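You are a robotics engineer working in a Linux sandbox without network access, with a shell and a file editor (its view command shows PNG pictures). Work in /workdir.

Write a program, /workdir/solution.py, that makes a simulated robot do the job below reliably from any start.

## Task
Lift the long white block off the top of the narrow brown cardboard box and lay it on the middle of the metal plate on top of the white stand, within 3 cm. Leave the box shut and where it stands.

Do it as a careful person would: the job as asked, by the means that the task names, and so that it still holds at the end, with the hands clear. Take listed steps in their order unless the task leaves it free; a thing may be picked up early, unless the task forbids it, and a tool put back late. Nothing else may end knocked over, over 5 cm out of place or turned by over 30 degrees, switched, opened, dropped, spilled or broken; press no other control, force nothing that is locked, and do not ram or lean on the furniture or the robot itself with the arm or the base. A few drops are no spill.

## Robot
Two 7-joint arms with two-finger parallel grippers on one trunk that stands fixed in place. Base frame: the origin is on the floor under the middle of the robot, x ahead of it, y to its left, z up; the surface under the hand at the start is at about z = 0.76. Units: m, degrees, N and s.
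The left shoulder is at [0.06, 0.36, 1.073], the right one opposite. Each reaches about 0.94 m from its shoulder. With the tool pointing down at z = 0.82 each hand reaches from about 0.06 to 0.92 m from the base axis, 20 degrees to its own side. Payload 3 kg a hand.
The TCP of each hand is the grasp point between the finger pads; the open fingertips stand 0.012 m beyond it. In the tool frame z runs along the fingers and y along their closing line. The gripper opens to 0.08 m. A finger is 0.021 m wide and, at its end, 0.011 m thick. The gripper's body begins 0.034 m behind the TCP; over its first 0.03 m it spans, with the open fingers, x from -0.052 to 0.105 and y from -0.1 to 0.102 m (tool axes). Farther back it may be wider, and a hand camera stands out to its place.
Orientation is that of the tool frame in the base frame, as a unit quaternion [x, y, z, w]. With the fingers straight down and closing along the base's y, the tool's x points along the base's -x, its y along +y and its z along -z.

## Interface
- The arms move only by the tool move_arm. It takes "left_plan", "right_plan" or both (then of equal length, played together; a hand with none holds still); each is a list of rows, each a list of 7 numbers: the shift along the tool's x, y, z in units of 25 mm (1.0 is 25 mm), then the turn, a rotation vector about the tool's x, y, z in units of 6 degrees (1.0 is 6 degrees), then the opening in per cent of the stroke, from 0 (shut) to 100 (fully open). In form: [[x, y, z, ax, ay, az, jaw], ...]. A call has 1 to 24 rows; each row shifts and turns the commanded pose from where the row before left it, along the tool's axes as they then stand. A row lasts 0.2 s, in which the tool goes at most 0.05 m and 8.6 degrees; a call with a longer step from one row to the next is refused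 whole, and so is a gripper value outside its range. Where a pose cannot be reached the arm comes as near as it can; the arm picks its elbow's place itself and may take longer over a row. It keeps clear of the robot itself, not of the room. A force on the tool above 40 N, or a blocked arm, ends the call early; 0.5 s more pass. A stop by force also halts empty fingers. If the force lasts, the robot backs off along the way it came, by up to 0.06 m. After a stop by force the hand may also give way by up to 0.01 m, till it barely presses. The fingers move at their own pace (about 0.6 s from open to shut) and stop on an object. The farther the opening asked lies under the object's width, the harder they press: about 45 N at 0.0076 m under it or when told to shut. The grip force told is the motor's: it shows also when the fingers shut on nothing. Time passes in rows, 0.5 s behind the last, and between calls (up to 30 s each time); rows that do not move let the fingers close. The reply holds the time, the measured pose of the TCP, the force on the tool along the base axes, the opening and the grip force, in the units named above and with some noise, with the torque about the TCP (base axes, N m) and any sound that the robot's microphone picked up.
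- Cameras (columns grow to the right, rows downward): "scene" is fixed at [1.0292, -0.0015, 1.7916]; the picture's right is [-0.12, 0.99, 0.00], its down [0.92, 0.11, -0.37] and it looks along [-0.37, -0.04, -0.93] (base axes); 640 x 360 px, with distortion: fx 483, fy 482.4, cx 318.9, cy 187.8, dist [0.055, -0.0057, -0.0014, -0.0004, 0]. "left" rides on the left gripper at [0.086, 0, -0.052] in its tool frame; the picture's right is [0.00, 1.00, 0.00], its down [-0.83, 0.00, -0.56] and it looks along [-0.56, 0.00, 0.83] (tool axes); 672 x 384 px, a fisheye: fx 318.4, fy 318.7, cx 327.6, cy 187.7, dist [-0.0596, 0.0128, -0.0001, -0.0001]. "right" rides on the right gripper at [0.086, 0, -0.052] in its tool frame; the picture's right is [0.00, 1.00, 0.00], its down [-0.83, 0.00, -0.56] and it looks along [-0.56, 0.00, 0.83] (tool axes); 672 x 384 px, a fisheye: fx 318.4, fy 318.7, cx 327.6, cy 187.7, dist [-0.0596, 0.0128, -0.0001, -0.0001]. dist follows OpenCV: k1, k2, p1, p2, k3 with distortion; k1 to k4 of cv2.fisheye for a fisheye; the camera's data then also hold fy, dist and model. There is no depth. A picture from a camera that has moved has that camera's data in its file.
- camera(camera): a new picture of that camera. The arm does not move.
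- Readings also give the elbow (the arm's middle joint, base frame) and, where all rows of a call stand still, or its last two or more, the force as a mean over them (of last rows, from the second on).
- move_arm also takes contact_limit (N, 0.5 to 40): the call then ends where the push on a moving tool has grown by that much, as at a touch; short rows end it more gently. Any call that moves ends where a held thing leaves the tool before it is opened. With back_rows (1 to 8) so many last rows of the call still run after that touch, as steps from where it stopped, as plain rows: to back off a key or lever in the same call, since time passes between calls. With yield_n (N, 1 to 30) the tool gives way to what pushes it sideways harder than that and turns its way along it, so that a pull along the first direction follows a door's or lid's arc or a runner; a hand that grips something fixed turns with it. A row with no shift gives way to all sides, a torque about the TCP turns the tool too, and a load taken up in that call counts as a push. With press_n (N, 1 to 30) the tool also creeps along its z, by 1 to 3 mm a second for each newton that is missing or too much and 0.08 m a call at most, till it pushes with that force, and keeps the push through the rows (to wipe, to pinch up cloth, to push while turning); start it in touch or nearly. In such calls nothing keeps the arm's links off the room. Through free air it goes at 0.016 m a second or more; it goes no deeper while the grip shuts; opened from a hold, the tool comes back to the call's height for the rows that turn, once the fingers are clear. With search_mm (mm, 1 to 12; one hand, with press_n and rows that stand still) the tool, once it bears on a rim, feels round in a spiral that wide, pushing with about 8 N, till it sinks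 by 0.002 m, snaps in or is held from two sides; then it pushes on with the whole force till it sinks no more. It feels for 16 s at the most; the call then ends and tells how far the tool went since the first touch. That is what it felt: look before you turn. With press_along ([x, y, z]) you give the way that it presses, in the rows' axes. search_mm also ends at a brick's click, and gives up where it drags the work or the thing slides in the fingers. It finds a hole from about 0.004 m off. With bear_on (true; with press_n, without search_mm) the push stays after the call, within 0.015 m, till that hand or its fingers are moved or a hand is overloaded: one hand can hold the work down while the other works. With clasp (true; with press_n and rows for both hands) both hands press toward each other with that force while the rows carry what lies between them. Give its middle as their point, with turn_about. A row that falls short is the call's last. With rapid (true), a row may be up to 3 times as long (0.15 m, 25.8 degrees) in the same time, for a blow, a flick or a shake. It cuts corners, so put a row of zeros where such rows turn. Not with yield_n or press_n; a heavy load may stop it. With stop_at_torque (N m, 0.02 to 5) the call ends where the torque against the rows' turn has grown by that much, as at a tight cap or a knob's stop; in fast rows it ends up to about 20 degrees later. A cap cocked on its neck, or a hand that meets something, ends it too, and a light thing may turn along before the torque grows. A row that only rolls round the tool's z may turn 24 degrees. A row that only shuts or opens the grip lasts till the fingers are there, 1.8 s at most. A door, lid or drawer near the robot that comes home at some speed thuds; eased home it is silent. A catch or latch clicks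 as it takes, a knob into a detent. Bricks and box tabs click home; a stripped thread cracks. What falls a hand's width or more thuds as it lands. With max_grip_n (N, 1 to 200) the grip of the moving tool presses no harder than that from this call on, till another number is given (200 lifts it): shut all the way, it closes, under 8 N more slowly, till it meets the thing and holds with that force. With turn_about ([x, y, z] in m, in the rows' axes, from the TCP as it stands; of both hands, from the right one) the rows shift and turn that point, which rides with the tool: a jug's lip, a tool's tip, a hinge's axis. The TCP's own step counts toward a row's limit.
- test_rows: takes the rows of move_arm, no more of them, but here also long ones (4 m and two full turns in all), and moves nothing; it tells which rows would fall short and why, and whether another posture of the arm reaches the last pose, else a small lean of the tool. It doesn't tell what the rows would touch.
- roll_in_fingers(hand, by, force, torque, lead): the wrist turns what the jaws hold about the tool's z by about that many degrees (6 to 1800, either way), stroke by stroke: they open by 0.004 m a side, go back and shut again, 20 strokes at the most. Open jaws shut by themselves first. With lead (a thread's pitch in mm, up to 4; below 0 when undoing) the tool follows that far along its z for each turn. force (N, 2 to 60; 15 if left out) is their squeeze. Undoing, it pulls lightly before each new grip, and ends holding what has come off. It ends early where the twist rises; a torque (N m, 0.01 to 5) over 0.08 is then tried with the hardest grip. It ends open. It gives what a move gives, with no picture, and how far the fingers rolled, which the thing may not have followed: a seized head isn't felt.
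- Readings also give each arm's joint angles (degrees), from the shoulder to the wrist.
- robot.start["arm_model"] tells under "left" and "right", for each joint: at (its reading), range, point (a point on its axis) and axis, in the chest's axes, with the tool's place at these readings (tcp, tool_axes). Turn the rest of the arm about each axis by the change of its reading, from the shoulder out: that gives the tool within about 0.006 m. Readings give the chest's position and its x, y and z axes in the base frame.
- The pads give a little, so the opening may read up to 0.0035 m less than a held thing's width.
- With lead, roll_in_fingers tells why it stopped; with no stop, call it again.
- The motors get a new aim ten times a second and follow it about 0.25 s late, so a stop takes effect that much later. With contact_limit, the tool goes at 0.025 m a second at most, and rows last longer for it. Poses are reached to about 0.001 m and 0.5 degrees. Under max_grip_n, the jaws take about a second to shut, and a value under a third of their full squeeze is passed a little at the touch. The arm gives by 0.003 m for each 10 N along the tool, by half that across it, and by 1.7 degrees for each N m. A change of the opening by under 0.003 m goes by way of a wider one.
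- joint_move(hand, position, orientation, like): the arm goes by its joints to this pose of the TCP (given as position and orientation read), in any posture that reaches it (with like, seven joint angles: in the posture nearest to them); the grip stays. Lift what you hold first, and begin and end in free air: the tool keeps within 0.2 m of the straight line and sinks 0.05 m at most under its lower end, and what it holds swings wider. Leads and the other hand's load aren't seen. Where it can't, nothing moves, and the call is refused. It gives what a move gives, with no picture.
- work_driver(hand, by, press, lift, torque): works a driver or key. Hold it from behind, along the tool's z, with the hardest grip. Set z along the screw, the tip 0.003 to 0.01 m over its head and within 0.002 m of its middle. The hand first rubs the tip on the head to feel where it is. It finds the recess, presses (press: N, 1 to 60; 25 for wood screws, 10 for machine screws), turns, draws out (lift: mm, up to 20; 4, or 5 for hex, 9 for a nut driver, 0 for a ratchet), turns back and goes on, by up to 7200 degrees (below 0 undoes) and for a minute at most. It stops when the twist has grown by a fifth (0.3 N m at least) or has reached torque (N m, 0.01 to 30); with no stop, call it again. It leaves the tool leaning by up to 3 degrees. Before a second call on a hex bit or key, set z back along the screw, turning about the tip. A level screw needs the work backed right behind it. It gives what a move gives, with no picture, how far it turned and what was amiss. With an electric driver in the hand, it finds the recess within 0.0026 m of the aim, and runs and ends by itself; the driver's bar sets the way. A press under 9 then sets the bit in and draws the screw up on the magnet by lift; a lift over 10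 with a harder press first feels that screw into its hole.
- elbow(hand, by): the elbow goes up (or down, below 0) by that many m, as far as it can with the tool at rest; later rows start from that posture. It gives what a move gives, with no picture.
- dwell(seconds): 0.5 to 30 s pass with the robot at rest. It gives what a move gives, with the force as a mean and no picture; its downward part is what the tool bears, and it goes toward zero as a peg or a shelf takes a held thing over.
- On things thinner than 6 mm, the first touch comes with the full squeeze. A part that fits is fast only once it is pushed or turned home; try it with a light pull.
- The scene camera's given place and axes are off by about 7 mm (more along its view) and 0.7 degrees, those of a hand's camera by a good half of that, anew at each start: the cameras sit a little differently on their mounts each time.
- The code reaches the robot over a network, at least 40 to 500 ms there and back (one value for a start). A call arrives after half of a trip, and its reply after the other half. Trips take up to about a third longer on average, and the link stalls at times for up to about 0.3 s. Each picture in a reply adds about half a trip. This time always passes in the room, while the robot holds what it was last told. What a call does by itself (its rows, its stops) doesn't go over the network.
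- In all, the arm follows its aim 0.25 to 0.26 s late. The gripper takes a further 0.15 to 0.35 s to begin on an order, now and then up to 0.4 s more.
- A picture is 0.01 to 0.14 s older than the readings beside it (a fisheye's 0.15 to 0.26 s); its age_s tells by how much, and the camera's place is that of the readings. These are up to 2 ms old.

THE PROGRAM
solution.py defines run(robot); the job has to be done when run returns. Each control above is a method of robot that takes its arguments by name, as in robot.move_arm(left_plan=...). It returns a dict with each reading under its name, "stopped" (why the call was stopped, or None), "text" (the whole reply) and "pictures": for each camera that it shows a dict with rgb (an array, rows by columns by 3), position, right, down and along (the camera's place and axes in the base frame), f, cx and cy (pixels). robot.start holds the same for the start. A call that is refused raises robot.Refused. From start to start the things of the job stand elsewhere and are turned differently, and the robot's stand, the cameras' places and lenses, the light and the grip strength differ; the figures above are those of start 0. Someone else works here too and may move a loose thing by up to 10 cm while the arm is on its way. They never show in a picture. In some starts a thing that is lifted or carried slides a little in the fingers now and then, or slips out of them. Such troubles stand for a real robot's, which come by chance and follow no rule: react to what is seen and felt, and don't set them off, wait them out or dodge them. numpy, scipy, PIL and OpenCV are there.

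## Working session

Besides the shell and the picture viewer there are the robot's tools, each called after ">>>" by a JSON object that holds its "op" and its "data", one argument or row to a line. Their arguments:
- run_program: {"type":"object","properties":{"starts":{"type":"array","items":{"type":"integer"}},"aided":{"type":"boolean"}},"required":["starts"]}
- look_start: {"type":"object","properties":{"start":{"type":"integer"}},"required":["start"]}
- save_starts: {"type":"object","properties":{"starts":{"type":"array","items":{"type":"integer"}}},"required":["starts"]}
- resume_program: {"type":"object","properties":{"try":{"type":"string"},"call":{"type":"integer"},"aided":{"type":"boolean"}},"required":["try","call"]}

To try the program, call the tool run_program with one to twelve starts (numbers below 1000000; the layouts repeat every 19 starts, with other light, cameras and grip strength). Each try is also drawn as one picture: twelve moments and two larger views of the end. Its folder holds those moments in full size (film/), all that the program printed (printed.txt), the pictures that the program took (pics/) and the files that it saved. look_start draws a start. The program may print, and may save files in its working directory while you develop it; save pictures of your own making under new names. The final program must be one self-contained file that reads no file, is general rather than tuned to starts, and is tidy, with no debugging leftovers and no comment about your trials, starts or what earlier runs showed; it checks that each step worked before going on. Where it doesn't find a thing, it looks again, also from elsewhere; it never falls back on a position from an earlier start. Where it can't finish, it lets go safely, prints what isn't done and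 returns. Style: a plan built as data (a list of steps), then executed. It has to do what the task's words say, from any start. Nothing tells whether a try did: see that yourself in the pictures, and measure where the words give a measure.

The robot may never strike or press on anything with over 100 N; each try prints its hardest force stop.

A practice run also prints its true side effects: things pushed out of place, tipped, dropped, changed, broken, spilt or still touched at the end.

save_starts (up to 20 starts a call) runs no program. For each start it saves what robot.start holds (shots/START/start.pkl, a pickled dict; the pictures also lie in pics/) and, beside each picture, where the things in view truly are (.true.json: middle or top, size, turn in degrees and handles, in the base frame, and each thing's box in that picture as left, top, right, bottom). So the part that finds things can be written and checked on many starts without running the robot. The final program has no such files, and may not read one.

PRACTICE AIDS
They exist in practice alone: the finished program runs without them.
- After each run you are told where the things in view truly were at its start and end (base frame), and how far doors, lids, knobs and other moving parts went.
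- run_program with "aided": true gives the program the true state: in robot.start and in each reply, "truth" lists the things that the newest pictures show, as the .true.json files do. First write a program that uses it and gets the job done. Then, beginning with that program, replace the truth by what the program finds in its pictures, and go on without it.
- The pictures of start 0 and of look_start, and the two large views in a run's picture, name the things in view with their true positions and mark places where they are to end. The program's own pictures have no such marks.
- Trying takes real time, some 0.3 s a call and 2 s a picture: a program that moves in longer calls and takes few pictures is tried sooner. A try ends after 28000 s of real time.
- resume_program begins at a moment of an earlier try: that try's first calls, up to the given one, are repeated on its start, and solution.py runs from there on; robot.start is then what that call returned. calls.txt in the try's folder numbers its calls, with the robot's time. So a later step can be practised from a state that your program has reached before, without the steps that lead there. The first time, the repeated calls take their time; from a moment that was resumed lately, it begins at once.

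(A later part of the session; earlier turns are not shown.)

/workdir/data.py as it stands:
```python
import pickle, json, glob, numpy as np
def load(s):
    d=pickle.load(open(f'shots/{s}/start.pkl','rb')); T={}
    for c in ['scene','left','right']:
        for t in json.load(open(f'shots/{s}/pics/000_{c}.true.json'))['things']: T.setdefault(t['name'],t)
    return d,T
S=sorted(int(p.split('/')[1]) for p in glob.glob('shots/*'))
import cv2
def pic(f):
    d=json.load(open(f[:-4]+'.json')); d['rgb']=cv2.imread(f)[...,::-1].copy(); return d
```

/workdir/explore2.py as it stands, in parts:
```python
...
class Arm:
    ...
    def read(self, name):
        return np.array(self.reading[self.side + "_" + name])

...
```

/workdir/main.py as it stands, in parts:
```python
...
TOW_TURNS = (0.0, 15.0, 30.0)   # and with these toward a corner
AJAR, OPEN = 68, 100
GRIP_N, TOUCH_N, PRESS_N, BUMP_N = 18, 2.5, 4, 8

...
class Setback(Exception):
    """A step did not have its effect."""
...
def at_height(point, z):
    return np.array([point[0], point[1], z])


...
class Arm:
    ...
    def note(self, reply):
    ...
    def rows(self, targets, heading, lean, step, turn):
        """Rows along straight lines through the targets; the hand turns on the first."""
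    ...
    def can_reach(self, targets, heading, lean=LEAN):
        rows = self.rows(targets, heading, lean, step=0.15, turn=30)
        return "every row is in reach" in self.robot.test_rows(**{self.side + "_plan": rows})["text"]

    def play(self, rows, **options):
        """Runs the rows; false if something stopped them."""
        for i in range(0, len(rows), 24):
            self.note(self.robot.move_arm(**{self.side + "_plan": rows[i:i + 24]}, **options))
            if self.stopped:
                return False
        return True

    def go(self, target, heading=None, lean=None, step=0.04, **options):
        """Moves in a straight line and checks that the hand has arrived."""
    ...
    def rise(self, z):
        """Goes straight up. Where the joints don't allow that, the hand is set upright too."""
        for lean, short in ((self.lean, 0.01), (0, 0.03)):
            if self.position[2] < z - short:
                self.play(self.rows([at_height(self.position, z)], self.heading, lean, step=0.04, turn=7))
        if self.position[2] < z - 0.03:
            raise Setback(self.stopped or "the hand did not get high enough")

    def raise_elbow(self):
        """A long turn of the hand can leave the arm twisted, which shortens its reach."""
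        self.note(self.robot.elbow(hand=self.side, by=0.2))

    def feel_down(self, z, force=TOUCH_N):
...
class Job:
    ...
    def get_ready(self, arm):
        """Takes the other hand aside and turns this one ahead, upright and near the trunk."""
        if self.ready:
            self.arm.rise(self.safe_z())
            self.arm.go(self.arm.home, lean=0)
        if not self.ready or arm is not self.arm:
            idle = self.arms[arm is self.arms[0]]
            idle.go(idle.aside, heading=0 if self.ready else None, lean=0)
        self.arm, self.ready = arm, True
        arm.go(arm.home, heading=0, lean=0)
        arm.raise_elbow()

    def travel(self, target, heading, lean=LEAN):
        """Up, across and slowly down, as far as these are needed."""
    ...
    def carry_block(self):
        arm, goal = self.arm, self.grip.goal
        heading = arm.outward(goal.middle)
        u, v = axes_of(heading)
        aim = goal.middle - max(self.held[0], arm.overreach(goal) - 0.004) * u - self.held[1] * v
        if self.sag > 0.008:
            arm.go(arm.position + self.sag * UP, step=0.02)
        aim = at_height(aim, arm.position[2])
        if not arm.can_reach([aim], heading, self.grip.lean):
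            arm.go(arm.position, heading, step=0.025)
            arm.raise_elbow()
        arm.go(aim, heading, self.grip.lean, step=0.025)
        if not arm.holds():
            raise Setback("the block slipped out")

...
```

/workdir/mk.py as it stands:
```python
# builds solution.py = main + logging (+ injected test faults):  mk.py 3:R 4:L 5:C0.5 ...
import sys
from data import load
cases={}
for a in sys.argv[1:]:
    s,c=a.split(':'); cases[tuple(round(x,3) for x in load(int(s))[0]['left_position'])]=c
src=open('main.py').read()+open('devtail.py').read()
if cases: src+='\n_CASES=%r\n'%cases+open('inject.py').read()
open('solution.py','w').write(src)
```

>>> {"op": "resume_program", "data": {
  "try": "044_start32",
  "call": 80
}}

```text
start 32: the program ran to its end; ended at 159 s after 7 calls; force stops 0; side effects: none; picture: runs/046_start32/film.png
truly, at the start (base frame, m): white block middle [0.649, 0.174, 0.883]; mounting plate top [0.9, -0.04, 0.928], turned -90.0 degrees; cardboard box lid middle [0.661, 0.155, 0.874], turned to -0.0 degrees (shut 0.0, open 150.0); yellow sticky flag middle [0.599, -0.069, 0.779], turned 178.0 degrees; black board middle [0.634, -0.077, 0.768], turned -92.0 degrees; cardboard box middle [0.657, 0.155, 0.816], turned -93.0 degrees; yellow sticky flag middle [0.535, -0.052, 0.777], turned 85.0 degrees; usb lead middle [0.666, 0.304, 0.764]; data plug middle [0.612, 0.455, 0.764], turned 30.0 degrees; flat usb plug middle [0.516, 0.456, 0.764], turned -5.0 degrees; yellow sticky flag middle [0.574, -0.318, 0.76], turned 138.0 degrees; data lead middle [0.767, 0.242, 0.766]; white stand middle [0.958, -0.045, 0.844], turned -90.0 degrees; small screwdriver middle [0.613, -0.394, 0.767], turned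 -53.0 degrees; control box middle [0.88, -0.048, 0.798], turned -90.0 degrees
truly, at the end (base frame, m): white block middle [0.51, 0.253, 0.768]; mounting plate top [0.9, -0.04, 0.928], turned -90.0 degrees; cardboard box lid middle [0.661, 0.155, 0.874], turned to -0.0 degrees (shut 0.0, open 150.0); cardboard box middle [0.657, 0.155, 0.816], turned -93.0 degrees; usb lead middle [0.666, 0.304, 0.764]; data lead middle [0.767, 0.242, 0.766]; flat usb plug middle [0.516, 0.456, 0.764], turned -5.0 degrees; data plug middle [0.612, 0.455, 0.764], turned 30.0 degrees; eraser middle [0.5, -0.52, 0.766], turned -110.0 degrees
truly, parts that move: cardboard box lid turns from 0 (shut) to 150 (open) degrees: -0 at the start, -0 to -0 on the way, -0 at the end
147.3 [0.4913 0.2618 0.8406] -6 33 [-127.8, -22.0, 139.5, 162.0, -15.2, -33.0, -153.4] [0.2115, 0.2526, 1.3434] None []
149.7 [0.4925 0.2628 0.9321] -7 33 [-133.6, 3.4, 159.1, 162.3, 46.1, -15.7, -209.8] [0.1239, 0.338, 1.3949] None ['left hand out of reach, approached as far as the arm can: row 3 (row 3: joint 3, 7 at its end (1 is at the shoulder); short by 0.007 m and 0.0 degrees']
left hand would fall short: row 1, 2, 3, 4, 5 (row 1: joint 3, 7 at its end (1 is at the shoulder); short by 0.015 m and 6.0 degrees; another posture of the arm reaches the last pose)
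left hand would fall short: row 1, 2, 3 (row 1: joint 3, 7 at its end (1 is at the shoulder); short by 0.024 m and 6.0 degrees; another posture of the arm reaches the last pose)
151.2 [0.4925 0.263  0.9321] -7 33 [-133.4, 3.4, 158.9, 162.4, 46.0, -15.7, -209.7] [0.1224, 0.3385, 1.3933] None ['left hand out of reach, approached as far as the arm can: row 1']
152.1 [0.4924 0.2629 0.9338] -7 33 [-135.3, 3.8, 160.7, 162.4, 46.0, -15.6, -209.9] [0.1213, 0.3409, 1.3937] None ['left hand out of reach, approached as far as the arm can: row 1 (row 1: joint 3, 7 at its end (1 is at the shoulder); short by 0.035 m and 0.0 degrees']
157.8 [0.4923 0.2629 1.1005] 0 0 [16.6, -19.6, -3.6, 135.1, -1.5, 64.1, -166.2] [0.0293, 0.3743, 1.3963] None []
159.1 [0.5608 0.239  1.1491] 0 0 [17.3, -7.9, -3.6, 116.0, -0.4, 72.3, -166.2] [0.0974, 0.3564, 1.3957] None []
```

```bash
cd /workdir && python3 - <<'E'
s=open('main.py').read()
def rep(a,b):
    global s
    assert s.count(a)==1,(s.count(a),a)
    s=s.replace(a,b)
rep('''        """Goes straight up. Where the joints don't allow that, the hand is set upright too."""
        for lean, short in ((self.lean, 0.01), (0, 0.03)):
            if self.position[2] < z - short:
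                self.play(self.rows([at_height(self.position, z)], self.heading, lean, step=0.04, turn=7))
        if self.position[2] < z - 0.03:
            raise Setback(self.stopped or "the hand did not get high enough")

    def raise_elbow(self):
        """A long turn of the hand can leave the arm twisted, which shortens its reach."""
        self.note(self.robot.elbow(hand=self.side, by=0.2))
''','''        """Goes straight up as far as the joints allow, and checks only the height."""
        if self.position[2] < z - 0.01:
            self.play(self.rows([at_height(self.position, z)], self.heading, self.lean, step=0.04, turn=7))
        if z - 0.09 < self.position[2] < z - 0.03 and not self.stopped:
            self.untwist(at_height(self.position, self.home[2]))
        if self.position[2] < z - 0.03:
            raise Setback(self.stopped or "the hand did not get high enough")

    def untwist(self, target):
        """Goes there by its joints, to end upright and in a posture that leaves it its full reach."""
        reply = self.robot.joint_move(hand=self.side, position=target.tolist(),
                                      orientation=orientation(0, 0).as_quat().tolist(), like=POSTURE)
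        self.heading = 0.0
        self.note(reply)
''')
rep('''        arm.go(arm.home, heading=0, lean=0)
        arm.raise_elbow()
''','''        arm.go(arm.home, heading=0, lean=0)
        if self.grip:
            arm.untwist(arm.home)
''')
rep('''        if not arm.can_reach([aim], heading, self.grip.lean):
            arm.go(arm.position, heading, step=0.025)
            arm.raise_elbow()
''','''        if not arm.can_reach([aim], heading, self.grip.lean):  # a long turn can twist the arm
            arm.go(arm.position, heading, step=0.025)
            arm.note(self.robot.elbow(hand=arm.side, by=0.2))
''')
rep('''AJAR, OPEN = 68, 100
''','''POSTURE = [15, -10, 0, 115, 0, 75, -165]    # of the joints: elbow on top, nothing twisted
AJAR, OPEN = 68, 100
''')
open('main.py','w').write(s)
E
sed -n 20,42p main.py; python3 mk.py 32:L10 49:L8 51:L12 2:L15 18:R15 && python3 -c "import solution"
```

```text
# The shapes of the things. The plate's marks are given from its middle, as x + iy.
LENGTH, WIDTH, THICKNESS = 0.117, 0.024, 0.016
LID_SIZE = (0.196, 0.071)
BOARD_THICKNESS = 0.017
STAND_SIZE, STAND_AHEAD = (0.30, 0.25), 0.053
SCREWS = [0.060 + 0.058j, -0.051 - 0.058j, 0.060 - 0.058j, -0.051 + 0.058j]
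HOLES = [0.0096 + 0.0305 * np.exp(1j * np.radians(a)) for a in range(30, 360, 60)]
GREY_ON_BROWN = np.array([[0.0, 0.5, 1.3]])  # the weights of red, green and blue that show it best

# The robot.
LEAN = 33.0         # of the fingers from the vertical
REACH = 0.898       # from the shoulder to the TCP at that lean, with a little to spare
TIP_DROP = 0.0158   # from the TCP down to the fingers' lowest edge at that lean
NEAR, NEAR_LEAN = 0.5, 15.0     # on the table so near the shoulder, the wrist can't bend so far
TOW_LEANS = (50.0, 42.0, 35.0)  # with these the fingertips get to the foot of a wall
TOW_TURNS = (0.0, 15.0, 30.0)   # and with these toward a corner
POSTURE = [15, -10, 0, 115, 0, 75, -165]    # of the joints: elbow on top, nothing twisted
AJAR, OPEN = 68, 100
GRIP_N, TOUCH_N, PRESS_N, BUMP_N = 18, 2.5, 4, 8

# The job's limits.
GOOD_ENOUGH, ALLOWED = 0.018, 0.03
STRAY = 0.25        # how far from its place on the box the block can have got
```

>>> {"op": "run_program", "data": {
  "starts": [32,49,51,2,18],
  "aided": true
}}

```text
start 32: the program ran to its end; ended at 258 s after 106 calls; force stops 0; side effects: none; picture: runs/047_start32/film.png
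truly, at the start (base frame, m): white block middle [0.649, 0.174, 0.883]; mounting plate top [0.9, -0.04, 0.928], turned -90.0 degrees; cardboard box lid middle [0.661, 0.155, 0.874], turned to -0.0 degrees (shut 0.0, open 150.0); yellow sticky flag middle [0.599, -0.069, 0.779], turned 178.0 degrees; black board middle [0.634, -0.077, 0.768], turned -92.0 degrees; cardboard box middle [0.657, 0.155, 0.816], turned -93.0 degrees; yellow sticky flag middle [0.535, -0.052, 0.777], turned 85.0 degrees; usb lead middle [0.666, 0.304, 0.764]; data plug middle [0.612, 0.455, 0.764], turned 30.0 degrees; flat usb plug middle [0.516, 0.456, 0.764], turned -5.0 degrees; yellow sticky flag middle [0.574, -0.318, 0.76], turned 138.0 degrees; data lead middle [0.767, 0.242, 0.766]; white stand middle [0.958, -0.045, 0.844], turned -90.0 degrees; small screwdriver middle [0.613, -0.394, 0.767], turned -53.0 degrees; control box middle [0.88, -0.048, 0.798], turned -90.0 degrees
truly, at the end (base frame, m): white block middle [0.891, -0.041, 0.936]; mounting plate top [0.9, -0.04, 0.928], turned -90.0 degrees; yellow sticky flag middle [0.574, -0.318, 0.76], turned 138.0 degrees; yellow sticky flag middle [0.599, -0.069, 0.779], turned 178.0 degrees; small screwdriver middle [0.613, -0.394, 0.767], turned -53.0 degrees; yellow sticky flag middle [0.535, -0.052, 0.777], turned 85.0 degrees; black board middle [0.634, -0.077, 0.768], turned -92.0 degrees; driver bit middle [0.679, -0.399, 0.763], turned -88.0 degrees; yellow jar lid middle [0.761, -0.494, 0.844], turned -90.0 degrees; sticky note pad middle [0.66, -0.439, 0.769], turned -70.0 degrees; flat usb plug middle [0.516, 0.456, 0.764], turned -5.0 degrees
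truly, parts that move: cardboard box lid turns from 0 (shut) to 150 (open) degrees: -0 at the start, -0 to -0 on the way, -0 at the end; self test button slides from 0 (shut) to 2 (open) mm: -0 at the start, -0 to -0 on the way, -0 at the end; home button slides from 0 (shut) to 2 (open) mm: -0 at the start, -0 to -0 on the way, -0 at the end; clear button slides from 0 (shut) to 2 (open) mm: -0 at the start, -0 to -0 on the way, -0 at the end; control box power switch turns from -9 (shut) to 9 (open) degrees: 9 at the start, 9 to 9 on the way, 9 at the end; jog button slides from 0 (shut) to 3 (open) mm: -0 at the start, -0 to -0 on the way, -0 at the end; red stop knob slides from 0 (shut) to 7 (open) mm: 0 at the start, 0 to 0 on the way, 0 at the end; index disc turns from 0 (shut) to 360 (open) degrees: 130 at the start, 130 to 130 on the way, 130 at the end
Could not carry the block: test release L10.
Could not lay the block on the plate: this grip has only brought it back to the box.
The block lies 0.5 cm from the plate's middle.
Done.

start 49: the program ran to its end; ended at 1091 s after 379 calls; force stops 0; side effects: none; picture: runs/047_start49/film.png
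truly, at the start (base frame, m): white block middle [0.634, 0.188, 0.883]; mounting plate top [0.9, 0.01, 0.928], turned -90.0 degrees; cardboard box lid middle [0.661, 0.205, 0.874], turned to -0.0 degrees (shut 0.0, open 150.0); cardboard box middle [0.657, 0.205, 0.816], turned -93.0 degrees; yellow sticky flag middle [0.574, -0.268, 0.76], turned 138.0 degrees; yellow sticky flag middle [0.599, -0.019, 0.779], turned 178.0 degrees; yellow sticky flag middle [0.535, -0.002, 0.777], turned 85.0 degrees; black board middle [0.634, -0.026, 0.768], turned -92.0 degrees; usb lead middle [0.666, 0.354, 0.764]; small screwdriver middle [0.613, -0.344, 0.767], turned -53.0 degrees; flat usb plug middle [0.516, 0.506, 0.764], turned -5.0 degrees; driver bit middle [0.679, -0.348, 0.763], turned -88.0 degrees; data plug middle [0.612, 0.506, 0.764], turned 30.0 degrees; data lead middle [0.767, 0.293, 0.766]; sticky note pad middle [0.66, -0.389, 0.769], turned -70.0 degrees
truly, at the end (base frame, m): white block middle [0.897, 0.01, 0.94]; mounting plate top [0.9, 0.01, 0.928], turned -90.0 degrees; cardboard box lid middle [0.661, 0.205, 0.874], turned to -0.0 degrees (shut 0.0, open 150.0); cardboard box middle [0.657, 0.205, 0.816], turned -93.0 degrees; usb lead middle [0.605, 0.34, 0.765]; data lead middle [0.767, 0.293, 0.766]; eraser middle [0.5, -0.47, 0.766], turned -110.0 degrees; yellow sticky flag middle [0.535, -0.002, 0.777], turned 85.0 degrees
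truly, parts that move: cardboard box lid turns from 0 (shut) to 150 (open) degrees: -0 at the start, -0 to -0 on the way, -0 at the end; self test button slides from 0 (shut) to 2 (open) mm: -0 at the start, -0 to -0 on the way, -0 at the end; home button slides from 0 (shut) to 2 (open) mm: -0 at the start, -0 to -0 on the way, -0 at the end; clear button slides from 0 (shut) to 2 (open) mm: -0 at the start, -0 to -0 on the way, -0 at the end; control box power switch turns from -9 (shut) to 9 (open) degrees: 9 at the start, 9 to 9 on the way, 9 at the end; jog button slides from 0 (shut) to 3 (open) mm: -0 at the start, -0 to -0 on the way, -0 at the end; red stop knob slides from 0 (shut) to 7 (open) mm: 0 at the start, 0 to 0 on the way, 0 at the end
Could not carry the block: test release L8.
Could not get over the block: the hand can't get at the block where it lies.
Could not get over the block: the hand can't get at the block where it lies.
Could not get over the block: the hand can't get at the block where it lies.
Could not get over the block: the hand can't get at the block where it lies.
Could not get over the block: the hand can't get at the block where it lies.
Could not get over the block: the block isn't there any more.
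Could not get over the block: the block isn't there any more.
Could not get over the block: the block isn't there any more.
Could not get over the block: the block isn't there any more.
Could not lay the block on the plate: this grip has only brought it back to the box.
The block lies 0.1 cm from the plate's middle.
Done.

start 51: the program ran to its end; ended at 237 s after 129 calls; force stops 0; side effects: none; picture: runs/047_start51/film.png
truly, at the start (base frame, m): white block middle [0.649, 0.174, 0.883]; mounting plate top [0.9, -0.04, 0.928], turned -90.0 degrees; cardboard box lid middle [0.661, 0.155, 0.874], turned to -0.0 degrees (shut 0.0, open 150.0); yellow sticky flag middle [0.599, -0.069, 0.779], turned 178.0 degrees; cardboard box middle [0.657, 0.155, 0.816], turned -93.0 degrees; black board middle [0.634, -0.077, 0.768], turned -92.0 degrees; flat usb plug middle [0.516, 0.456, 0.764], turned -5.0 degrees; usb lead middle [0.666, 0.304, 0.764]; yellow sticky flag middle [0.535, -0.052, 0.777], turned 85.0 degrees; data plug middle [0.612, 0.455, 0.764], turned 30.0 degrees; yellow sticky flag middle [0.574, -0.318, 0.76], turned 138.0 degrees; small screwdriver middle [0.613, -0.394, 0.767], turned -53.0 degrees; jog button middle [0.68, 0.57, 0.803], slid to -0.0 (shut 0.0, open 0.003); driver bit middle [0.679, -0.399, 0.763], turned -88.0 degrees; data lead middle [0.767, 0.242, 0.766]
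truly, at the end (base frame, m): white block middle [0.894, -0.039, 0.94]; mounting plate top [0.9, -0.04, 0.928], turned -90.0 degrees; yellow sticky flag middle [0.574, -0.318, 0.76], turned 138.0 degrees; yellow sticky flag middle [0.599, -0.069, 0.779], turned 178.0 degrees; small screwdriver middle [0.613, -0.394, 0.767], turned -53.0 degrees; yellow sticky flag middle [0.535, -0.052, 0.777], turned 85.0 degrees; black board middle [0.634, -0.077, 0.768], turned -92.0 degrees; driver bit middle [0.679, -0.399, 0.763], turned -88.0 degrees; yellow jar lid middle [0.761, -0.494, 0.844], turned -90.0 degrees; sticky note pad middle [0.66, -0.439, 0.769], turned -70.0 degrees; flat usb plug middle [0.515, 0.458, 0.764], turned -16.0 degrees
truly, parts that move: cardboard box lid turns from 0 (shut) to 150 (open) degrees: -0 at the start, -0 to -0 on the way, -0 at the end; jog button slides from 0 (shut) to 3 (open) mm: -0 at the start, -0 to -0 on the way, -0 at the end; self test button slides from 0 (shut) to 2 (open) mm: -0 at the start, -0 to -0 on the way, -0 at the end; home button slides from 0 (shut) to 2 (open) mm: -0 at the start, -0 to -0 on the way, -0 at the end; clear button slides from 0 (shut) to 2 (open) mm: -0 at the start, -0 to -0 on the way, -0 at the end; control box power switch turns from -9 (shut) to 9 (open) degrees: 9 at the start, 9 to 9 on the way, 9 at the end; red stop knob slides from 0 (shut) to 7 (open) mm: 0 at the start, 0 to 0 on the way, 0 at the end
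Could not carry the block: test release L12.
Could not lay the block on the plate: this grip has only brought it back to the box.
The block lies 0.2 cm from the plate's middle.
Done.

start 2: the program ran to its end; ended at 433 s after 155 calls; force stops 0; side effects: none; picture: runs/047_start2/film.png
truly, at the start (base frame, m): white block middle [0.618, 0.079, 0.883]; mounting plate top [0.9, -0.14, 0.928], turned -90.0 degrees; cardboard box lid middle [0.661, 0.055, 0.874], turned to -0.0 degrees (shut 0.0, open 150.0); flat usb plug middle [0.516, 0.356, 0.764], turned -5.0 degrees; cardboard box middle [0.657, 0.055, 0.816], turned -93.0 degrees; usb lead middle [0.666, 0.204, 0.764]; data plug middle [0.612, 0.356, 0.764], turned 30.0 degrees; yellow sticky flag middle [0.599, -0.169, 0.779], turned 178.0 degrees; yellow sticky flag middle [0.535, -0.152, 0.777], turned 85.0 degrees
truly, at the end (base frame, m): white block middle [0.894, -0.135, 0.936]; mounting plate top [0.9, -0.14, 0.928], turned -90.0 degrees; yellow sticky flag middle [0.599, -0.169, 0.779], turned 178.0 degrees; yellow sticky flag middle [0.535, -0.152, 0.777], turned 85.0 degrees; black board middle [0.634, -0.176, 0.768], turned -92.0 degrees; cardboard box lid middle [0.661, 0.055, 0.874], turned to -0.0 degrees (shut 0.0, open 150.0); yellow sticky flag middle [0.574, -0.418, 0.76], turned 138.0 degrees; control box power switch middle [0.802, -0.186, 0.796], turned to 9.0 degrees (shut -9.0, open 9.0); clear button middle [0.802, -0.162, 0.796], slid to -0.0 (shut 0.0, open 0.002); home button middle [0.802, -0.14, 0.797], slid to -0.0 (shut 0.0, open 0.002); self test button middle [0.802, -0.116, 0.798], slid to -0.0 (shut 0.0, open 0.002)
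truly, parts that move: cardboard box lid turns from 0 (shut) to 150 (open) degrees: -0 at the start, -0 to -0 on the way, -0 at the end; self test button slides from 0 (shut) to 2 (open) mm: -0 at the start, -0 to -0 on the way, -0 at the end; home button slides from 0 (shut) to 2 (open) mm: -0 at the start, -0 to -0 on the way, -0 at the end; clear button slides from 0 (shut) to 2 (open) mm: -0 at the start, -0 to -0 on the way, -0 at the end; control box power switch turns from -9 (shut) to 9 (open) degrees: 9 at the start, 9 to 9 on the way, 9 at the end; jog button slides from 0 (shut) to 3 (open) mm: -0 at the start, -0 to -0 on the way, -0 at the end; red stop knob slides from 0 (shut) to 7 (open) mm: 0 at the start, 0 to 0 on the way, 0 at the end
Could not carry the block: test release L15.
Could not reach the block: the hand fell short of its aim.
Could not lay the block on the plate: this grip has only brought it back to the box.
The block lies 0.6 cm from the plate's middle.
Done.

start 18: the program ran to its end; ended at 250 s after 88 calls; force stops 0; side effects: none; picture: runs/047_start18/film.png
truly, at the start (base frame, m): white block middle [0.692, 0.066, 0.883]; mounting plate top [0.9, -0.14, 0.928], turned -90.0 degrees; cardboard box lid middle [0.661, 0.055, 0.874], turned to -0.0 degrees (shut 0.0, open 150.0); yellow sticky flag middle [0.599, -0.169, 0.779], turned 178.0 degrees; yellow sticky flag middle [0.535, -0.152, 0.777], turned 85.0 degrees; black board middle [0.634, -0.176, 0.768], turned -92.0 degrees; flat usb plug middle [0.516, 0.356, 0.764], turned -5.0 degrees; cardboard box middle [0.657, 0.055, 0.816], turned -93.0 degrees; usb lead middle [0.666, 0.204, 0.764]; yellow sticky flag middle [0.574, -0.418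, 0.76], turned 138.0 degrees; data plug middle [0.612, 0.356, 0.764], turned 30.0 degrees; small screwdriver middle [0.613, -0.494, 0.767], turned -53.0 degrees; jog button middle [0.68, 0.47, 0.803], slid to -0.0 (shut 0.0, open 0.003)
truly, at the end (base frame, m): white block middle [0.894, -0.139, 0.936]; mounting plate top [0.9, -0.14, 0.928], turned -90.0 degrees; yellow sticky flag middle [0.599, -0.169, 0.779], turned 178.0 degrees; yellow sticky flag middle [0.535, -0.152, 0.777], turned 85.0 degrees; black board middle [0.634, -0.177, 0.768], turned -92.0 degrees; cardboard box lid middle [0.661, 0.055, 0.874], turned to -0.0 degrees (shut 0.0, open 150.0); yellow sticky flag middle [0.574, -0.418, 0.76], turned 138.0 degrees; control box power switch middle [0.802, -0.186, 0.796], turned to 9.0 degrees (shut -9.0, open 9.0); clear button middle [0.802, -0.162, 0.796], slid to -0.0 (shut 0.0, open 0.002); home button middle [0.802, -0.14, 0.797], slid to -0.0 (shut 0.0, open 0.002); self test button middle [0.802, -0.116, 0.798], slid to -0.0 (shut 0.0, open 0.002)
truly, parts that move: cardboard box lid turns from 0 (shut) to 150 (open) degrees: -0 at the start, -0 to -0 on the way, -0 at the end; jog button slides from 0 (shut) to 3 (open) mm: -0 at the start, -0 to -0 on the way, -0 at the end; clear button slides from 0 (shut) to 2 (open) mm: -0 at the start, -0 to -0 on the way, -0 at the end; control box power switch turns from -9 (shut) to 9 (open) degrees: 9 at the start, 9 to 9 on the way, 9 at the end; self test button slides from 0 (shut) to 2 (open) mm: -0 at the start, -0 to -0 on the way, -0 at the end; home button slides from 0 (shut) to 2 (open) mm: -0 at the start, -0 to -0 on the way, -0 at the end
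Could not carry the block: test release R15.
The block lies 0.4 cm from the plate's middle.
Done.
```

```bash
cd /workdir && python3 - <<'E'
s=open('main.py').read()
a=s[s.index("# The robot.\n"):s.index("# The job's limits.")]
b='''# The robot.
LEAN = 33.0         # of the fingers from the vertical
REACH = 0.898       # from the shoulder to the TCP at that lean, with a little to spare
TIP_DROP = 0.0158   # from the TCP down to the fingers' lowest edge at that lean
NEAR = 0.5          # on the table so near the shoulder, the wrist can't bend that far
NEAR_LEAN = 15.0
TOW_LEANS = (50.0, 42.0, 35.0)  # with these the fingertips get to the foot of a wall
TOW_TURNS = (0.0, 15.0, 30.0)   # and with these toward a corner
POSTURE = [15, -10, 0, 115, 0, 75, -165]  # joint angles: elbow on top, nothing twisted
AJAR, OPEN = 68, 100
GRIP_N, TOUCH_N, PRESS_N, BUMP_N = 18, 2.5, 4, 8

'''
s=s.replace(a,b)
open('main.py','w').write(s)
E
awk 'length>118{print FILENAME": "FNR": "length}' main.py; grep -nE "_log|inject|truth|open\(|start [0-9]|trial" main.py; python3 -m pyflakes main.py 2>&1 | head; cp main.py final_v5.py; cp main.py solution.py; python3 -c "import solution"
```

```text
python3.13: No module named pyflakes
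```

>>> {"op": "run_program", "data": {
  "starts": [4000,4001,4002,4003,4004,4005,4006,4007,4008,4009]
}}

```text
start 4000: the program ran to its end; ended at 56 s after 33 calls; force stops 0; side effects: none; picture: runs/048_start4000/film.png
truly, at the start (base frame, m): white block middle [0.671, -0.014, 0.883]; mounting plate top [0.9, -0.19, 0.928], turned -90.0 degrees; cardboard box lid middle [0.661, 0.005, 0.874], turned to -0.0 degrees (shut 0.0, open 150.0); usb lead middle [0.666, 0.154, 0.764]; cardboard box middle [0.657, 0.005, 0.816], turned -93.0 degrees; data plug middle [0.612, 0.305, 0.764], turned 30.0 degrees; data lead middle [0.767, 0.092, 0.766]; red stop knob middle [0.742, 0.42, 0.819], slid to 0.0 (shut 0.0, open 0.007); jog button middle [0.68, 0.42, 0.803], slid to -0.0 (shut 0.0, open 0.003); flat usb plug middle [0.516, 0.306, 0.764], turned -5.0 degrees; yellow sticky flag middle [0.599, -0.219, 0.779], turned 178.0 degrees; jog pendant middle [0.71, 0.42, 0.78], turned -90.0 degrees; yellow sticky flag middle [0.535, -0.202, 0.777], turned 85.0 degrees; black board middle [0.634, -0.227, 0.768], turned -92.0 degrees; yellow sticky flag middle [0.574, -0.468, 0.76], turned 138.0 degrees; pendant lead middle [0.915, 0.119, 0.766]
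truly, at the end (base frame, m): white block middle [0.895, -0.19, 0.936]; mounting plate top [0.9, -0.19, 0.928], turned -90.0 degrees; yellow sticky flag middle [0.599, -0.219, 0.779], turned 178.0 degrees; yellow sticky flag middle [0.535, -0.202, 0.777], turned 85.0 degrees; cardboard box lid middle [0.661, 0.005, 0.874], turned to -0.0 degrees (shut 0.0, open 150.0); black board middle [0.634, -0.227, 0.768], turned -92.0 degrees; control box power switch middle [0.802, -0.237, 0.796], turned to 9.0 degrees (shut -9.0, open 9.0); clear button middle [0.802, -0.212, 0.796], slid to -0.0 (shut 0.0, open 0.002); home button middle [0.802, -0.19, 0.797], slid to -0.0 (shut 0.0, open 0.002); cardboard box middle [0.657, 0.005, 0.816], turned -93.0 degrees; self test button middle [0.802, -0.166, 0.798], slid to -0.0 (shut 0.0, open 0.002)
truly, parts that move: cardboard box lid turns from 0 (shut) to 150 (open) degrees: -0 at the start, -0 to -0 on the way, -0 at the end; red stop knob slides from 0 (shut) to 7 (open) mm: 0 at the start, 0 to 0 on the way, 0 at the end; jog button slides from 0 (shut) to 3 (open) mm: -0 at the start, -0 to -0 on the way, -0 at the end; control box power switch turns from -9 (shut) to 9 (open) degrees: 9 at the start, 9 to 9 on the way, 9 at the end; self test button slides from 0 (shut) to 2 (open) mm: -0 at the start, -0 to -0 on the way, -0 at the end; clear button slides from 0 (shut) to 2 (open) mm: -0 at the start, -0 to -0 on the way, -0 at the end; home button slides from 0 (shut) to 2 (open) mm: -0 at the start, -0 to -0 on the way, -0 at the end
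The block lies 0.1 cm from the plate's middle.
Done.

start 4001: the program ran to its end; ended at 95 s after 54 calls; force stops 0; side effects: none; picture: runs/048_start4001/film.png
truly, at the start (base frame, m): white block middle [0.634, 0.188, 0.883]; mounting plate top [0.9, 0.01, 0.928], turned -90.0 degrees; cardboard box lid middle [0.661, 0.205, 0.874], turned to -0.0 degrees (shut 0.0, open 150.0); cardboard box middle [0.657, 0.205, 0.816], turned -93.0 degrees; usb lead middle [0.666, 0.354, 0.764]; yellow sticky flag middle [0.574, -0.268, 0.76], turned 138.0 degrees; small screwdriver middle [0.613, -0.344, 0.767], turned -53.0 degrees; yellow jar lid middle [0.761, -0.444, 0.844], turned -90.0 degrees; driver bit middle [0.679, -0.348, 0.763], turned -88.0 degrees; control box power switch middle [0.802, -0.036, 0.796], turned to 9.0 degrees (shut -9.0, open 9.0); black board middle [0.634, -0.026, 0.768], turned -92.0 degrees; yellow sticky flag middle [0.599, -0.019, 0.779], turned 178.0 degrees; sticky note pad middle [0.66, -0.389, 0.769], turned -70.0 degrees; yellow pencil middle [0.714, -0.376, 0.764], turned -92.0 degrees; data lead middle [0.767, 0.293, 0.766]; data plug middle [0.612, 0.506, 0.764], turned 30.0 degrees
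truly, at the end (base frame, m): white block middle [0.895, 0.009, 0.936]; mounting plate top [0.9, 0.01, 0.928], turned -90.0 degrees; cardboard box lid middle [0.661, 0.205, 0.874], turned to -0.0 degrees (shut 0.0, open 150.0); cardboard box middle [0.657, 0.205, 0.816], turned -93.0 degrees; usb lead middle [0.666, 0.354, 0.764]; data lead middle [0.767, 0.293, 0.766]; eraser middle [0.5, -0.47, 0.766], turned -110.0 degrees; yellow sticky flag middle [0.535, -0.002, 0.777], turned 85.0 degrees
truly, parts that move: cardboard box lid turns from 0 (shut) to 150 (open) degrees: -0 at the start, -0 to -0 on the way, -0 at the end; control box power switch turns from -9 (shut) to 9 (open) degrees: 9 at the start, 9 to 9 on the way, 9 at the end; self test button slides from 0 (shut) to 2 (open) mm: -0 at the start, -0 to -0 on the way, -0 at the end; home button slides from 0 (shut) to 2 (open) mm: -0 at the start, -0 to -0 on the way, -0 at the end; clear button slides from 0 (shut) to 2 (open) mm: -0 at the start, -0 to -0 on the way, -0 at the end
Could not lift the block: stopped in row 5 (left hand): the held thing left the tool; the commanded pose is now the measured one.
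The block lies 0.0 cm from the plate's middle.
Done.

start 4002: the program ran to its end; ended at 61 s after 33 calls; force stops 0; side effects: none; picture: runs/048_start4002/film.png
truly, at the start (base frame, m): white block middle [0.612, 0.011, 0.883]; mounting plate top [0.9, -0.19, 0.928], turned -90.0 degrees; cardboard box lid middle [0.661, 0.005, 0.874], turned to -0.0 degrees (shut 0.0, open 150.0); cardboard box middle [0.657, 0.005, 0.816], turned -93.0 degrees; usb lead middle [0.666, 0.154, 0.764]; flat usb plug middle [0.516, 0.306, 0.764], turned -5.0 degrees; data plug middle [0.612, 0.306, 0.764], turned 30.0 degrees; yellow sticky flag middle [0.574, -0.468, 0.76], turned 138.0 degrees; data lead middle [0.767, 0.093, 0.766]
truly, at the end (base frame, m): white block middle [0.894, -0.192, 0.936]; mounting plate top [0.9, -0.19, 0.928], turned -90.0 degrees; yellow sticky flag middle [0.599, -0.219, 0.779], turned 178.0 degrees; yellow sticky flag middle [0.535, -0.202, 0.777], turned 85.0 degrees; cardboard box lid middle [0.661, 0.005, 0.874], turned to -0.0 degrees (shut 0.0, open 150.0); black board middle [0.634, -0.226, 0.768], turned -92.0 degrees; control box power switch middle [0.802, -0.236, 0.796], turned to 9.0 degrees (shut -9.0, open 9.0); clear button middle [0.802, -0.212, 0.796], slid to -0.0 (shut 0.0, open 0.002); home button middle [0.802, -0.19, 0.797], slid to -0.0 (shut 0.0, open 0.002); cardboard box middle [0.657, 0.005, 0.816], turned -93.0 degrees; self test button middle [0.802, -0.166, 0.798], slid to -0.0 (shut 0.0, open 0.002)
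truly, parts that move: cardboard box lid turns from 0 (shut) to 150 (open) degrees: -0 at the start, -0 to -0 on the way, -0 at the end; self test button slides from 0 (shut) to 2 (open) mm: -0 at the start, -0 to -0 on the way, -0 at the end; home button slides from 0 (shut) to 2 (open) mm: -0 at the start, -0 to -0 on the way, -0 at the end; clear button slides from 0 (shut) to 2 (open) mm: -0 at the start, -0 to -0 on the way, -0 at the end; control box power switch turns from -9 (shut) to 9 (open) degrees: 9 at the start, 9 to 9 on the way, 9 at the end
The block lies 0.2 cm from the plate's middle.
Done.

start 4003: the program ran to its end; ended at 59 s after 33 calls; force stops 0; side effects: none; picture: runs/048_start4003/film.png
truly, at the start (base frame, m): white block middle [0.649, 0.174, 0.883]; mounting plate top [0.9, -0.04, 0.928], turned -90.0 degrees; cardboard box lid middle [0.661, 0.155, 0.874], turned to -0.0 degrees (shut 0.0, open 150.0); yellow sticky flag middle [0.599, -0.069, 0.779], turned 178.0 degrees; data plug middle [0.612, 0.455, 0.764], turned 30.0 degrees; usb lead middle [0.666, 0.304, 0.764]; black board middle [0.634, -0.077, 0.768], turned -92.0 degrees; flat usb plug middle [0.516, 0.456, 0.764], turned -5.0 degrees; yellow sticky flag middle [0.535, -0.052, 0.777], turned 85.0 degrees; cardboard box middle [0.657, 0.155, 0.816], turned -93.0 degrees; jog button middle [0.68, 0.57, 0.803], slid to -0.0 (shut 0.0, open 0.003); red stop knob middle [0.742, 0.57, 0.819], slid to 0.0 (shut 0.0, open 0.007); yellow sticky flag middle [0.574, -0.318, 0.76], turned 138.0 degrees; data lead middle [0.767, 0.242, 0.766]; jog pendant middle [0.71, 0.57, 0.78], turned -90.0 degrees; white stand middle [0.958, -0.045, 0.844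], turned -90.0 degrees
truly, at the end (base frame, m): white block middle [0.896, -0.04, 0.936]; mounting plate top [0.9, -0.04, 0.928], turned -90.0 degrees; yellow sticky flag middle [0.574, -0.318, 0.76], turned 138.0 degrees; yellow sticky flag middle [0.599, -0.069, 0.779], turned 178.0 degrees; small screwdriver middle [0.613, -0.394, 0.767], turned -53.0 degrees; yellow sticky flag middle [0.535, -0.052, 0.777], turned 85.0 degrees; black board middle [0.634, -0.077, 0.768], turned -92.0 degrees; driver bit middle [0.679, -0.399, 0.763], turned -88.0 degrees; yellow jar lid middle [0.761, -0.494, 0.844], turned -90.0 degrees; sticky note pad middle [0.66, -0.439, 0.769], turned -70.0 degrees; flat usb plug middle [0.516, 0.456, 0.764], turned -5.0 degrees
truly, parts that move: cardboard box lid turns from 0 (shut) to 150 (open) degrees: -0 at the start, -0 to -0 on the way, -0 at the end; jog button slides from 0 (shut) to 3 (open) mm: -0 at the start, -0 to -0 on the way, -0 at the end; red stop knob slides from 0 (shut) to 7 (open) mm: 0 at the start, 0 to 0 on the way, 0 at the end; self test button slides from 0 (shut) to 2 (open) mm: -0 at the start, -0 to -0 on the way, -0 at the end; home button slides from 0 (shut) to 2 (open) mm: -0 at the start, -0 to -0 on the way, -0 at the end; clear button slides from 0 (shut) to 2 (open) mm: -0 at the start, -0 to -0 on the way, -0 at the end; control box power switch turns from -9 (shut) to 9 (open) degrees: 9 at the start, 9 to 9 on the way, 9 at the end
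The block lies 0.1 cm from the plate's middle.
Done.

start 4004: the program ran to its end; ended at 59 s after 33 calls; force stops 0; side effects: none; picture: runs/048_start4004/film.png
truly, at the start (base frame, m): white block middle [0.662, 0.08, 0.883]; mounting plate top [0.95, -0.14, 0.928], turned -90.0 degrees; cardboard box lid middle [0.711, 0.054, 0.874], turned to -0.0 degrees (shut 0.0, open 150.0); cardboard box middle [0.707, 0.055, 0.816], turned -93.0 degrees; usb lead middle [0.716, 0.204, 0.764]; flat usb plug middle [0.566, 0.356, 0.764], turned -5.0 degrees; data plug middle [0.662, 0.355, 0.764], turned 30.0 degrees; data lead middle [0.817, 0.142, 0.766]; yellow sticky flag middle [0.585, -0.152, 0.777], turned 85.0 degrees; yellow sticky flag middle [0.649, -0.169, 0.779], turned 178.0 degrees
truly, at the end (base frame, m): white block middle [0.945, -0.142, 0.936]; mounting plate top [0.95, -0.14, 0.928], turned -90.0 degrees; yellow sticky flag middle [0.585, -0.152, 0.777], turned 85.0 degrees; yellow sticky flag middle [0.649, -0.169, 0.779], turned 178.0 degrees; black board middle [0.684, -0.177, 0.768], turned -92.0 degrees; cardboard box lid middle [0.711, 0.054, 0.874], turned to -0.0 degrees (shut 0.0, open 150.0); yellow sticky flag middle [0.624, -0.418, 0.76], turned 138.0 degrees
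truly, parts that move: cardboard box lid turns from 0 (shut) to 150 (open) degrees: -0 at the start, -0 to -0 on the way, -0 at the end; control box power switch turns from -9 (shut) to 9 (open) degrees: 9 at the start, 9 to 9 on the way, 9 at the end; self test button slides from 0 (shut) to 2 (open) mm: -0 at the start, -0 to -0 on the way, -0 at the end; home button slides from 0 (shut) to 2 (open) mm: -0 at the start, -0 to -0 on the way, -0 at the end; clear button slides from 0 (shut) to 2 (open) mm: -0 at the start, -0 to -0 on the way, -0 at the end
The block lies 0.1 cm from the plate's middle.
Done.

start 4005: the program ran to its end; ended at 53 s after 33 calls; force stops 0; side effects: none; picture: runs/048_start4005/film.png
truly, at the start (base frame, m): white block middle [0.717, 0.059, 0.883]; mounting plate top [0.95, -0.14, 0.928], turned -90.0 degrees; cardboard box lid middle [0.711, 0.055, 0.874], turned to -0.0 degrees (shut 0.0, open 150.0); flat usb plug middle [0.566, 0.356, 0.764], turned -5.0 degrees; yellow sticky flag middle [0.649, -0.169, 0.779], turned 178.0 degrees; yellow sticky flag middle [0.585, -0.152, 0.777], turned 85.0 degrees; data plug middle [0.662, 0.356, 0.764], turned 30.0 degrees; black board middle [0.684, -0.176, 0.768], turned -92.0 degrees; usb lead middle [0.716, 0.204, 0.764]; cardboard box middle [0.707, 0.055, 0.816], turned -93.0 degrees; yellow sticky flag middle [0.624, -0.418, 0.76], turned 138.0 degrees; small screwdriver middle [0.663, -0.494, 0.767], turned -53.0 degrees; jog button middle [0.73, 0.47, 0.803], slid to -0.0 (shut 0.0, open 0.003)
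truly, at the end (base frame, m): white block middle [0.946, -0.138, 0.936]; mounting plate top [0.95, -0.14, 0.928], turned -90.0 degrees; yellow sticky flag middle [0.585, -0.152, 0.777], turned 85.0 degrees; yellow sticky flag middle [0.649, -0.169, 0.779], turned 178.0 degrees; black board middle [0.684, -0.176, 0.768], turned -92.0 degrees; cardboard box lid middle [0.711, 0.055, 0.874], turned to -0.0 degrees (shut 0.0, open 150.0); yellow sticky flag middle [0.624, -0.418, 0.76], turned 138.0 degrees
truly, parts that move: cardboard box lid turns from 0 (shut) to 150 (open) degrees: -0 at the start, -0 to -0 on the way, -0 at the end; jog button slides from 0 (shut) to 3 (open) mm: -0 at the start, -0 to -0 on the way, -0 at the end; self test button slides from 0 (shut) to 2 (open) mm: -0 at the start, -0 to -0 on the way, -0 at the end; home button slides from 0 (shut) to 2 (open) mm: -0 at the start, -0 to -0 on the way, -0 at the end; clear button slides from 0 (shut) to 2 (open) mm: -0 at the start, -0 to -0 on the way, -0 at the end; control box power switch turns from -9 (shut) to 9 (open) degrees: 9 at the start, 9 to 9 on the way, 9 at the end
The block lies 0.2 cm from the plate's middle.
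Done.

start 4006: the program ran to its end; ended at 59 s after 33 calls; force stops 0; side effects: none; picture: runs/048_start4006/film.png
truly, at the start (base frame, m): white block middle [0.712, 0.093, 0.883]; mounting plate top [0.9, -0.09, 0.928], turned -90.0 degrees; cardboard box lid middle [0.661, 0.105, 0.874], turned to -0.0 degrees (shut 0.0, open 150.0); cardboard box middle [0.657, 0.105, 0.816], turned -93.0 degrees; usb lead middle [0.666, 0.254, 0.764]; data plug middle [0.612, 0.405, 0.764], turned 30.0 degrees; flat usb plug middle [0.516, 0.406, 0.764], turned -5.0 degrees; data lead middle [0.767, 0.192, 0.766]; jog button middle [0.68, 0.52, 0.803], slid to -0.0 (shut 0.0, open 0.003); red stop knob middle [0.742, 0.52, 0.819], slid to 0.0 (shut 0.0, open 0.007)
truly, at the end (base frame, m): white block middle [0.895, -0.091, 0.936]; mounting plate top [0.9, -0.09, 0.928], turned -90.0 degrees; yellow sticky flag middle [0.599, -0.119, 0.779], turned 178.0 degrees; yellow sticky flag middle [0.535, -0.102, 0.777], turned 85.0 degrees; black board middle [0.634, -0.127, 0.768], turned -92.0 degrees; yellow sticky flag middle [0.574, -0.368, 0.76], turned 138.0 degrees; small screwdriver middle [0.613, -0.444, 0.767], turned -53.0 degrees; control box power switch middle [0.802, -0.137, 0.796], turned to 9.0 degrees (shut -9.0, open 9.0); flat usb plug middle [0.516, 0.406, 0.764], turned -5.0 degrees; clear button middle [0.802, -0.112, 0.796], slid to -0.0 (shut 0.0, open 0.002)
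truly, parts that move: cardboard box lid turns from 0 (shut) to 150 (open) degrees: -0 at the start, -0 to -0 on the way, -0 at the end; jog button slides from 0 (shut) to 3 (open) mm: -0 at the start, -0 to -0 on the way, -0 at the end; red stop knob slides from 0 (shut) to 7 (open) mm: 0 at the start, 0 to 0 on the way, 0 at the end; control box power switch turns from -9 (shut) to 9 (open) degrees: 9 at the start, 9 to 9 on the way, 9 at the end; self test button slides from 0 (shut) to 2 (open) mm: -0 at the start, -0 to -0 on the way, -0 at the end; home button slides from 0 (shut) to 2 (open) mm: -0 at the start, -0 to -0 on the way, -0 at the end; clear button slides from 0 (shut) to 2 (open) mm: -0 at the start, -0 to -0 on the way, -0 at the end
The block lies 0.1 cm from the plate's middle.
Done.

start 4007: the program ran to its end; ended at 65 s after 33 calls; force stops 0; side effects: none; picture: runs/048_start4007/film.png
truly, at the start (base frame, m): white block middle [0.683, -0.003, 0.883]; mounting plate top [0.9, -0.19, 0.928], turned -90.0 degrees; yellow sticky flag middle [0.535, -0.202, 0.777], turned 85.0 degrees; yellow sticky flag middle [0.599, -0.219, 0.779], turned 178.0 degrees; cardboard box lid middle [0.661, 0.005, 0.874], turned to -0.0 degrees (shut 0.0, open 150.0); black board middle [0.634, -0.227, 0.768], turned -92.0 degrees; yellow sticky flag middle [0.574, -0.468, 0.76], turned 138.0 degrees; data plug middle [0.612, 0.305, 0.764], turned 30.0 degrees
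truly, at the end (base frame, m): white block middle [0.896, -0.188, 0.936]; mounting plate top [0.9, -0.19, 0.928], turned -90.0 degrees; yellow sticky flag middle [0.599, -0.219, 0.779], turned 178.0 degrees; yellow sticky flag middle [0.535, -0.202, 0.777], turned 85.0 degrees; cardboard box lid middle [0.661, 0.005, 0.874], turned to -0.0 degrees (shut 0.0, open 150.0); black board middle [0.634, -0.227, 0.768], turned -92.0 degrees; control box power switch middle [0.802, -0.237, 0.796], turned to 9.0 degrees (shut -9.0, open 9.0); clear button middle [0.802, -0.212, 0.796], slid to -0.0 (shut 0.0, open 0.002); home button middle [0.802, -0.19, 0.797], slid to -0.0 (shut 0.0, open 0.002); cardboard box middle [0.657, 0.005, 0.816], turned -93.0 degrees; self test button middle [0.802, -0.166, 0.798], slid to -0.0 (shut 0.0, open 0.002)
truly, parts that move: cardboard box lid turns from 0 (shut) to 150 (open) degrees: -0 at the start, -0 to -0 on the way, -0 at the end; home button slides from 0 (shut) to 2 (open) mm: -0 at the start, -0 to -0 on the way, -0 at the end; control box power switch turns from -9 (shut) to 9 (open) degrees: 9 at the start, 9 to 9 on the way, 9 at the end; self test button slides from 0 (shut) to 2 (open) mm: -0 at the start, -0 to -0 on the way, -0 at the end; clear button slides from 0 (shut) to 2 (open) mm: -0 at the start, -0 to -0 on the way, -0 at the end
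The block lies 0.4 cm from the plate's middle.
Done.

start 4008: the program ran to its end; ended at 56 s after 33 calls; force stops 0; side effects: none; picture: runs/048_start4008/film.png
truly, at the start (base frame, m): white block middle [0.692, 0.066, 0.883]; mounting plate top [0.9, -0.14, 0.928], turned -90.0 degrees; cardboard box lid middle [0.661, 0.055, 0.874], turned to -0.0 degrees (shut 0.0, open 150.0); yellow sticky flag middle [0.535, -0.152, 0.777], turned 85.0 degrees; yellow sticky flag middle [0.599, -0.169, 0.779], turned 178.0 degrees; black board middle [0.634, -0.177, 0.768], turned -92.0 degrees; cardboard box middle [0.657, 0.055, 0.816], turned -93.0 degrees; usb lead middle [0.666, 0.204, 0.764]; data plug middle [0.612, 0.355, 0.764], turned 30.0 degrees
truly, at the end (base frame, m): white block middle [0.895, -0.141, 0.936]; mounting plate top [0.9, -0.14, 0.928], turned -90.0 degrees; yellow sticky flag middle [0.599, -0.169, 0.779], turned 178.0 degrees; yellow sticky flag middle [0.535, -0.152, 0.777], turned 85.0 degrees; black board middle [0.634, -0.177, 0.768], turned -92.0 degrees; cardboard box lid middle [0.661, 0.055, 0.874], turned to -0.0 degrees (shut 0.0, open 150.0); yellow sticky flag middle [0.574, -0.418, 0.76], turned 138.0 degrees; control box power switch middle [0.802, -0.187, 0.796], turned to 9.0 degrees (shut -9.0, open 9.0); clear button middle [0.802, -0.162, 0.796], slid to -0.0 (shut 0.0, open 0.002); home button middle [0.802, -0.14, 0.797], slid to -0.0 (shut 0.0, open 0.002); self test button middle [0.802, -0.116, 0.798], slid to -0.0 (shut 0.0, open 0.002)
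truly, parts that move: cardboard box lid turns from 0 (shut) to 150 (open) degrees: -0 at the start, -0 to -0 on the way, -0 at the end; control box power switch turns from -9 (shut) to 9 (open) degrees: 9 at the start, 9 to 9 on the way, 9 at the end; self test button slides from 0 (shut) to 2 (open) mm: -0 at the start, -0 to -0 on the way, -0 at the end; home button slides from 0 (shut) to 2 (open) mm: -0 at the start, -0 to -0 on the way, -0 at the end; clear button slides from 0 (shut) to 2 (open) mm: -0 at the start, -0 to -0 on the way, -0 at the end
The block lies 0.1 cm from the plate's middle.
Done.

start 4009: the program ran to its end; ended at 54 s after 33 calls; force stops 0; side effects: none; picture: runs/048_start4009/film.png
truly, at the start (base frame, m): white block middle [0.705, 0.092, 0.883]; mounting plate top [0.9, -0.09, 0.928], turned -90.0 degrees; cardboard box lid middle [0.661, 0.105, 0.874], turned to -0.0 degrees (shut 0.0, open 150.0); cardboard box middle [0.657, 0.105, 0.816], turned -93.0 degrees; yellow sticky flag middle [0.599, -0.119, 0.779], turned 178.0 degrees; black board middle [0.634, -0.127, 0.768], turned -92.0 degrees; yellow sticky flag middle [0.535, -0.102, 0.777], turned 85.0 degrees; usb lead middle [0.666, 0.254, 0.764]; yellow sticky flag middle [0.574, -0.368, 0.76], turned 138.0 degrees; flat usb plug middle [0.516, 0.406, 0.764], turned -5.0 degrees; data plug middle [0.612, 0.405, 0.764], turned 30.0 degrees; small screwdriver middle [0.613, -0.444, 0.767], turned -53.0 degrees; data lead middle [0.767, 0.192, 0.766]; driver bit middle [0.679, -0.449, 0.763], turned -88.0 degrees; white stand middle [0.958, -0.095, 0.844], turned -90.0 degrees; control box middle [0.88, -0.098, 0.798], turned -90.0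 degrees
truly, at the end (base frame, m): white block middle [0.896, -0.089, 0.936]; mounting plate top [0.9, -0.09, 0.928], turned -90.0 degrees; yellow sticky flag middle [0.599, -0.119, 0.779], turned 178.0 degrees; yellow sticky flag middle [0.535, -0.102, 0.777], turned 85.0 degrees; black board middle [0.634, -0.127, 0.768], turned -92.0 degrees; yellow sticky flag middle [0.574, -0.368, 0.76], turned 138.0 degrees; small screwdriver middle [0.613, -0.444, 0.767], turned -53.0 degrees; control box power switch middle [0.802, -0.137, 0.796], turned to 9.0 degrees (shut -9.0, open 9.0); clear button middle [0.802, -0.112, 0.796], slid to -0.0 (shut 0.0, open 0.002)
truly, parts that move: cardboard box lid turns from 0 (shut) to 150 (open) degrees: -0 at the start, -0 to -0 on the way, -0 at the end; control box power switch turns from -9 (shut) to 9 (open) degrees: 9 at the start, 9 to 9 on the way, 9 at the end; self test button slides from 0 (shut) to 2 (open) mm: -0 at the start, -0 to -0 on the way, -0 at the end; home button slides from 0 (shut) to 2 (open) mm: -0 at the start, -0 to -0 on the way, -0 at the end; clear button slides from 0 (shut) to 2 (open) mm: -0 at the start, -0 to -0 on the way, -0 at the end
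The block lies 0.0 cm from the plate's middle.
Done.
```

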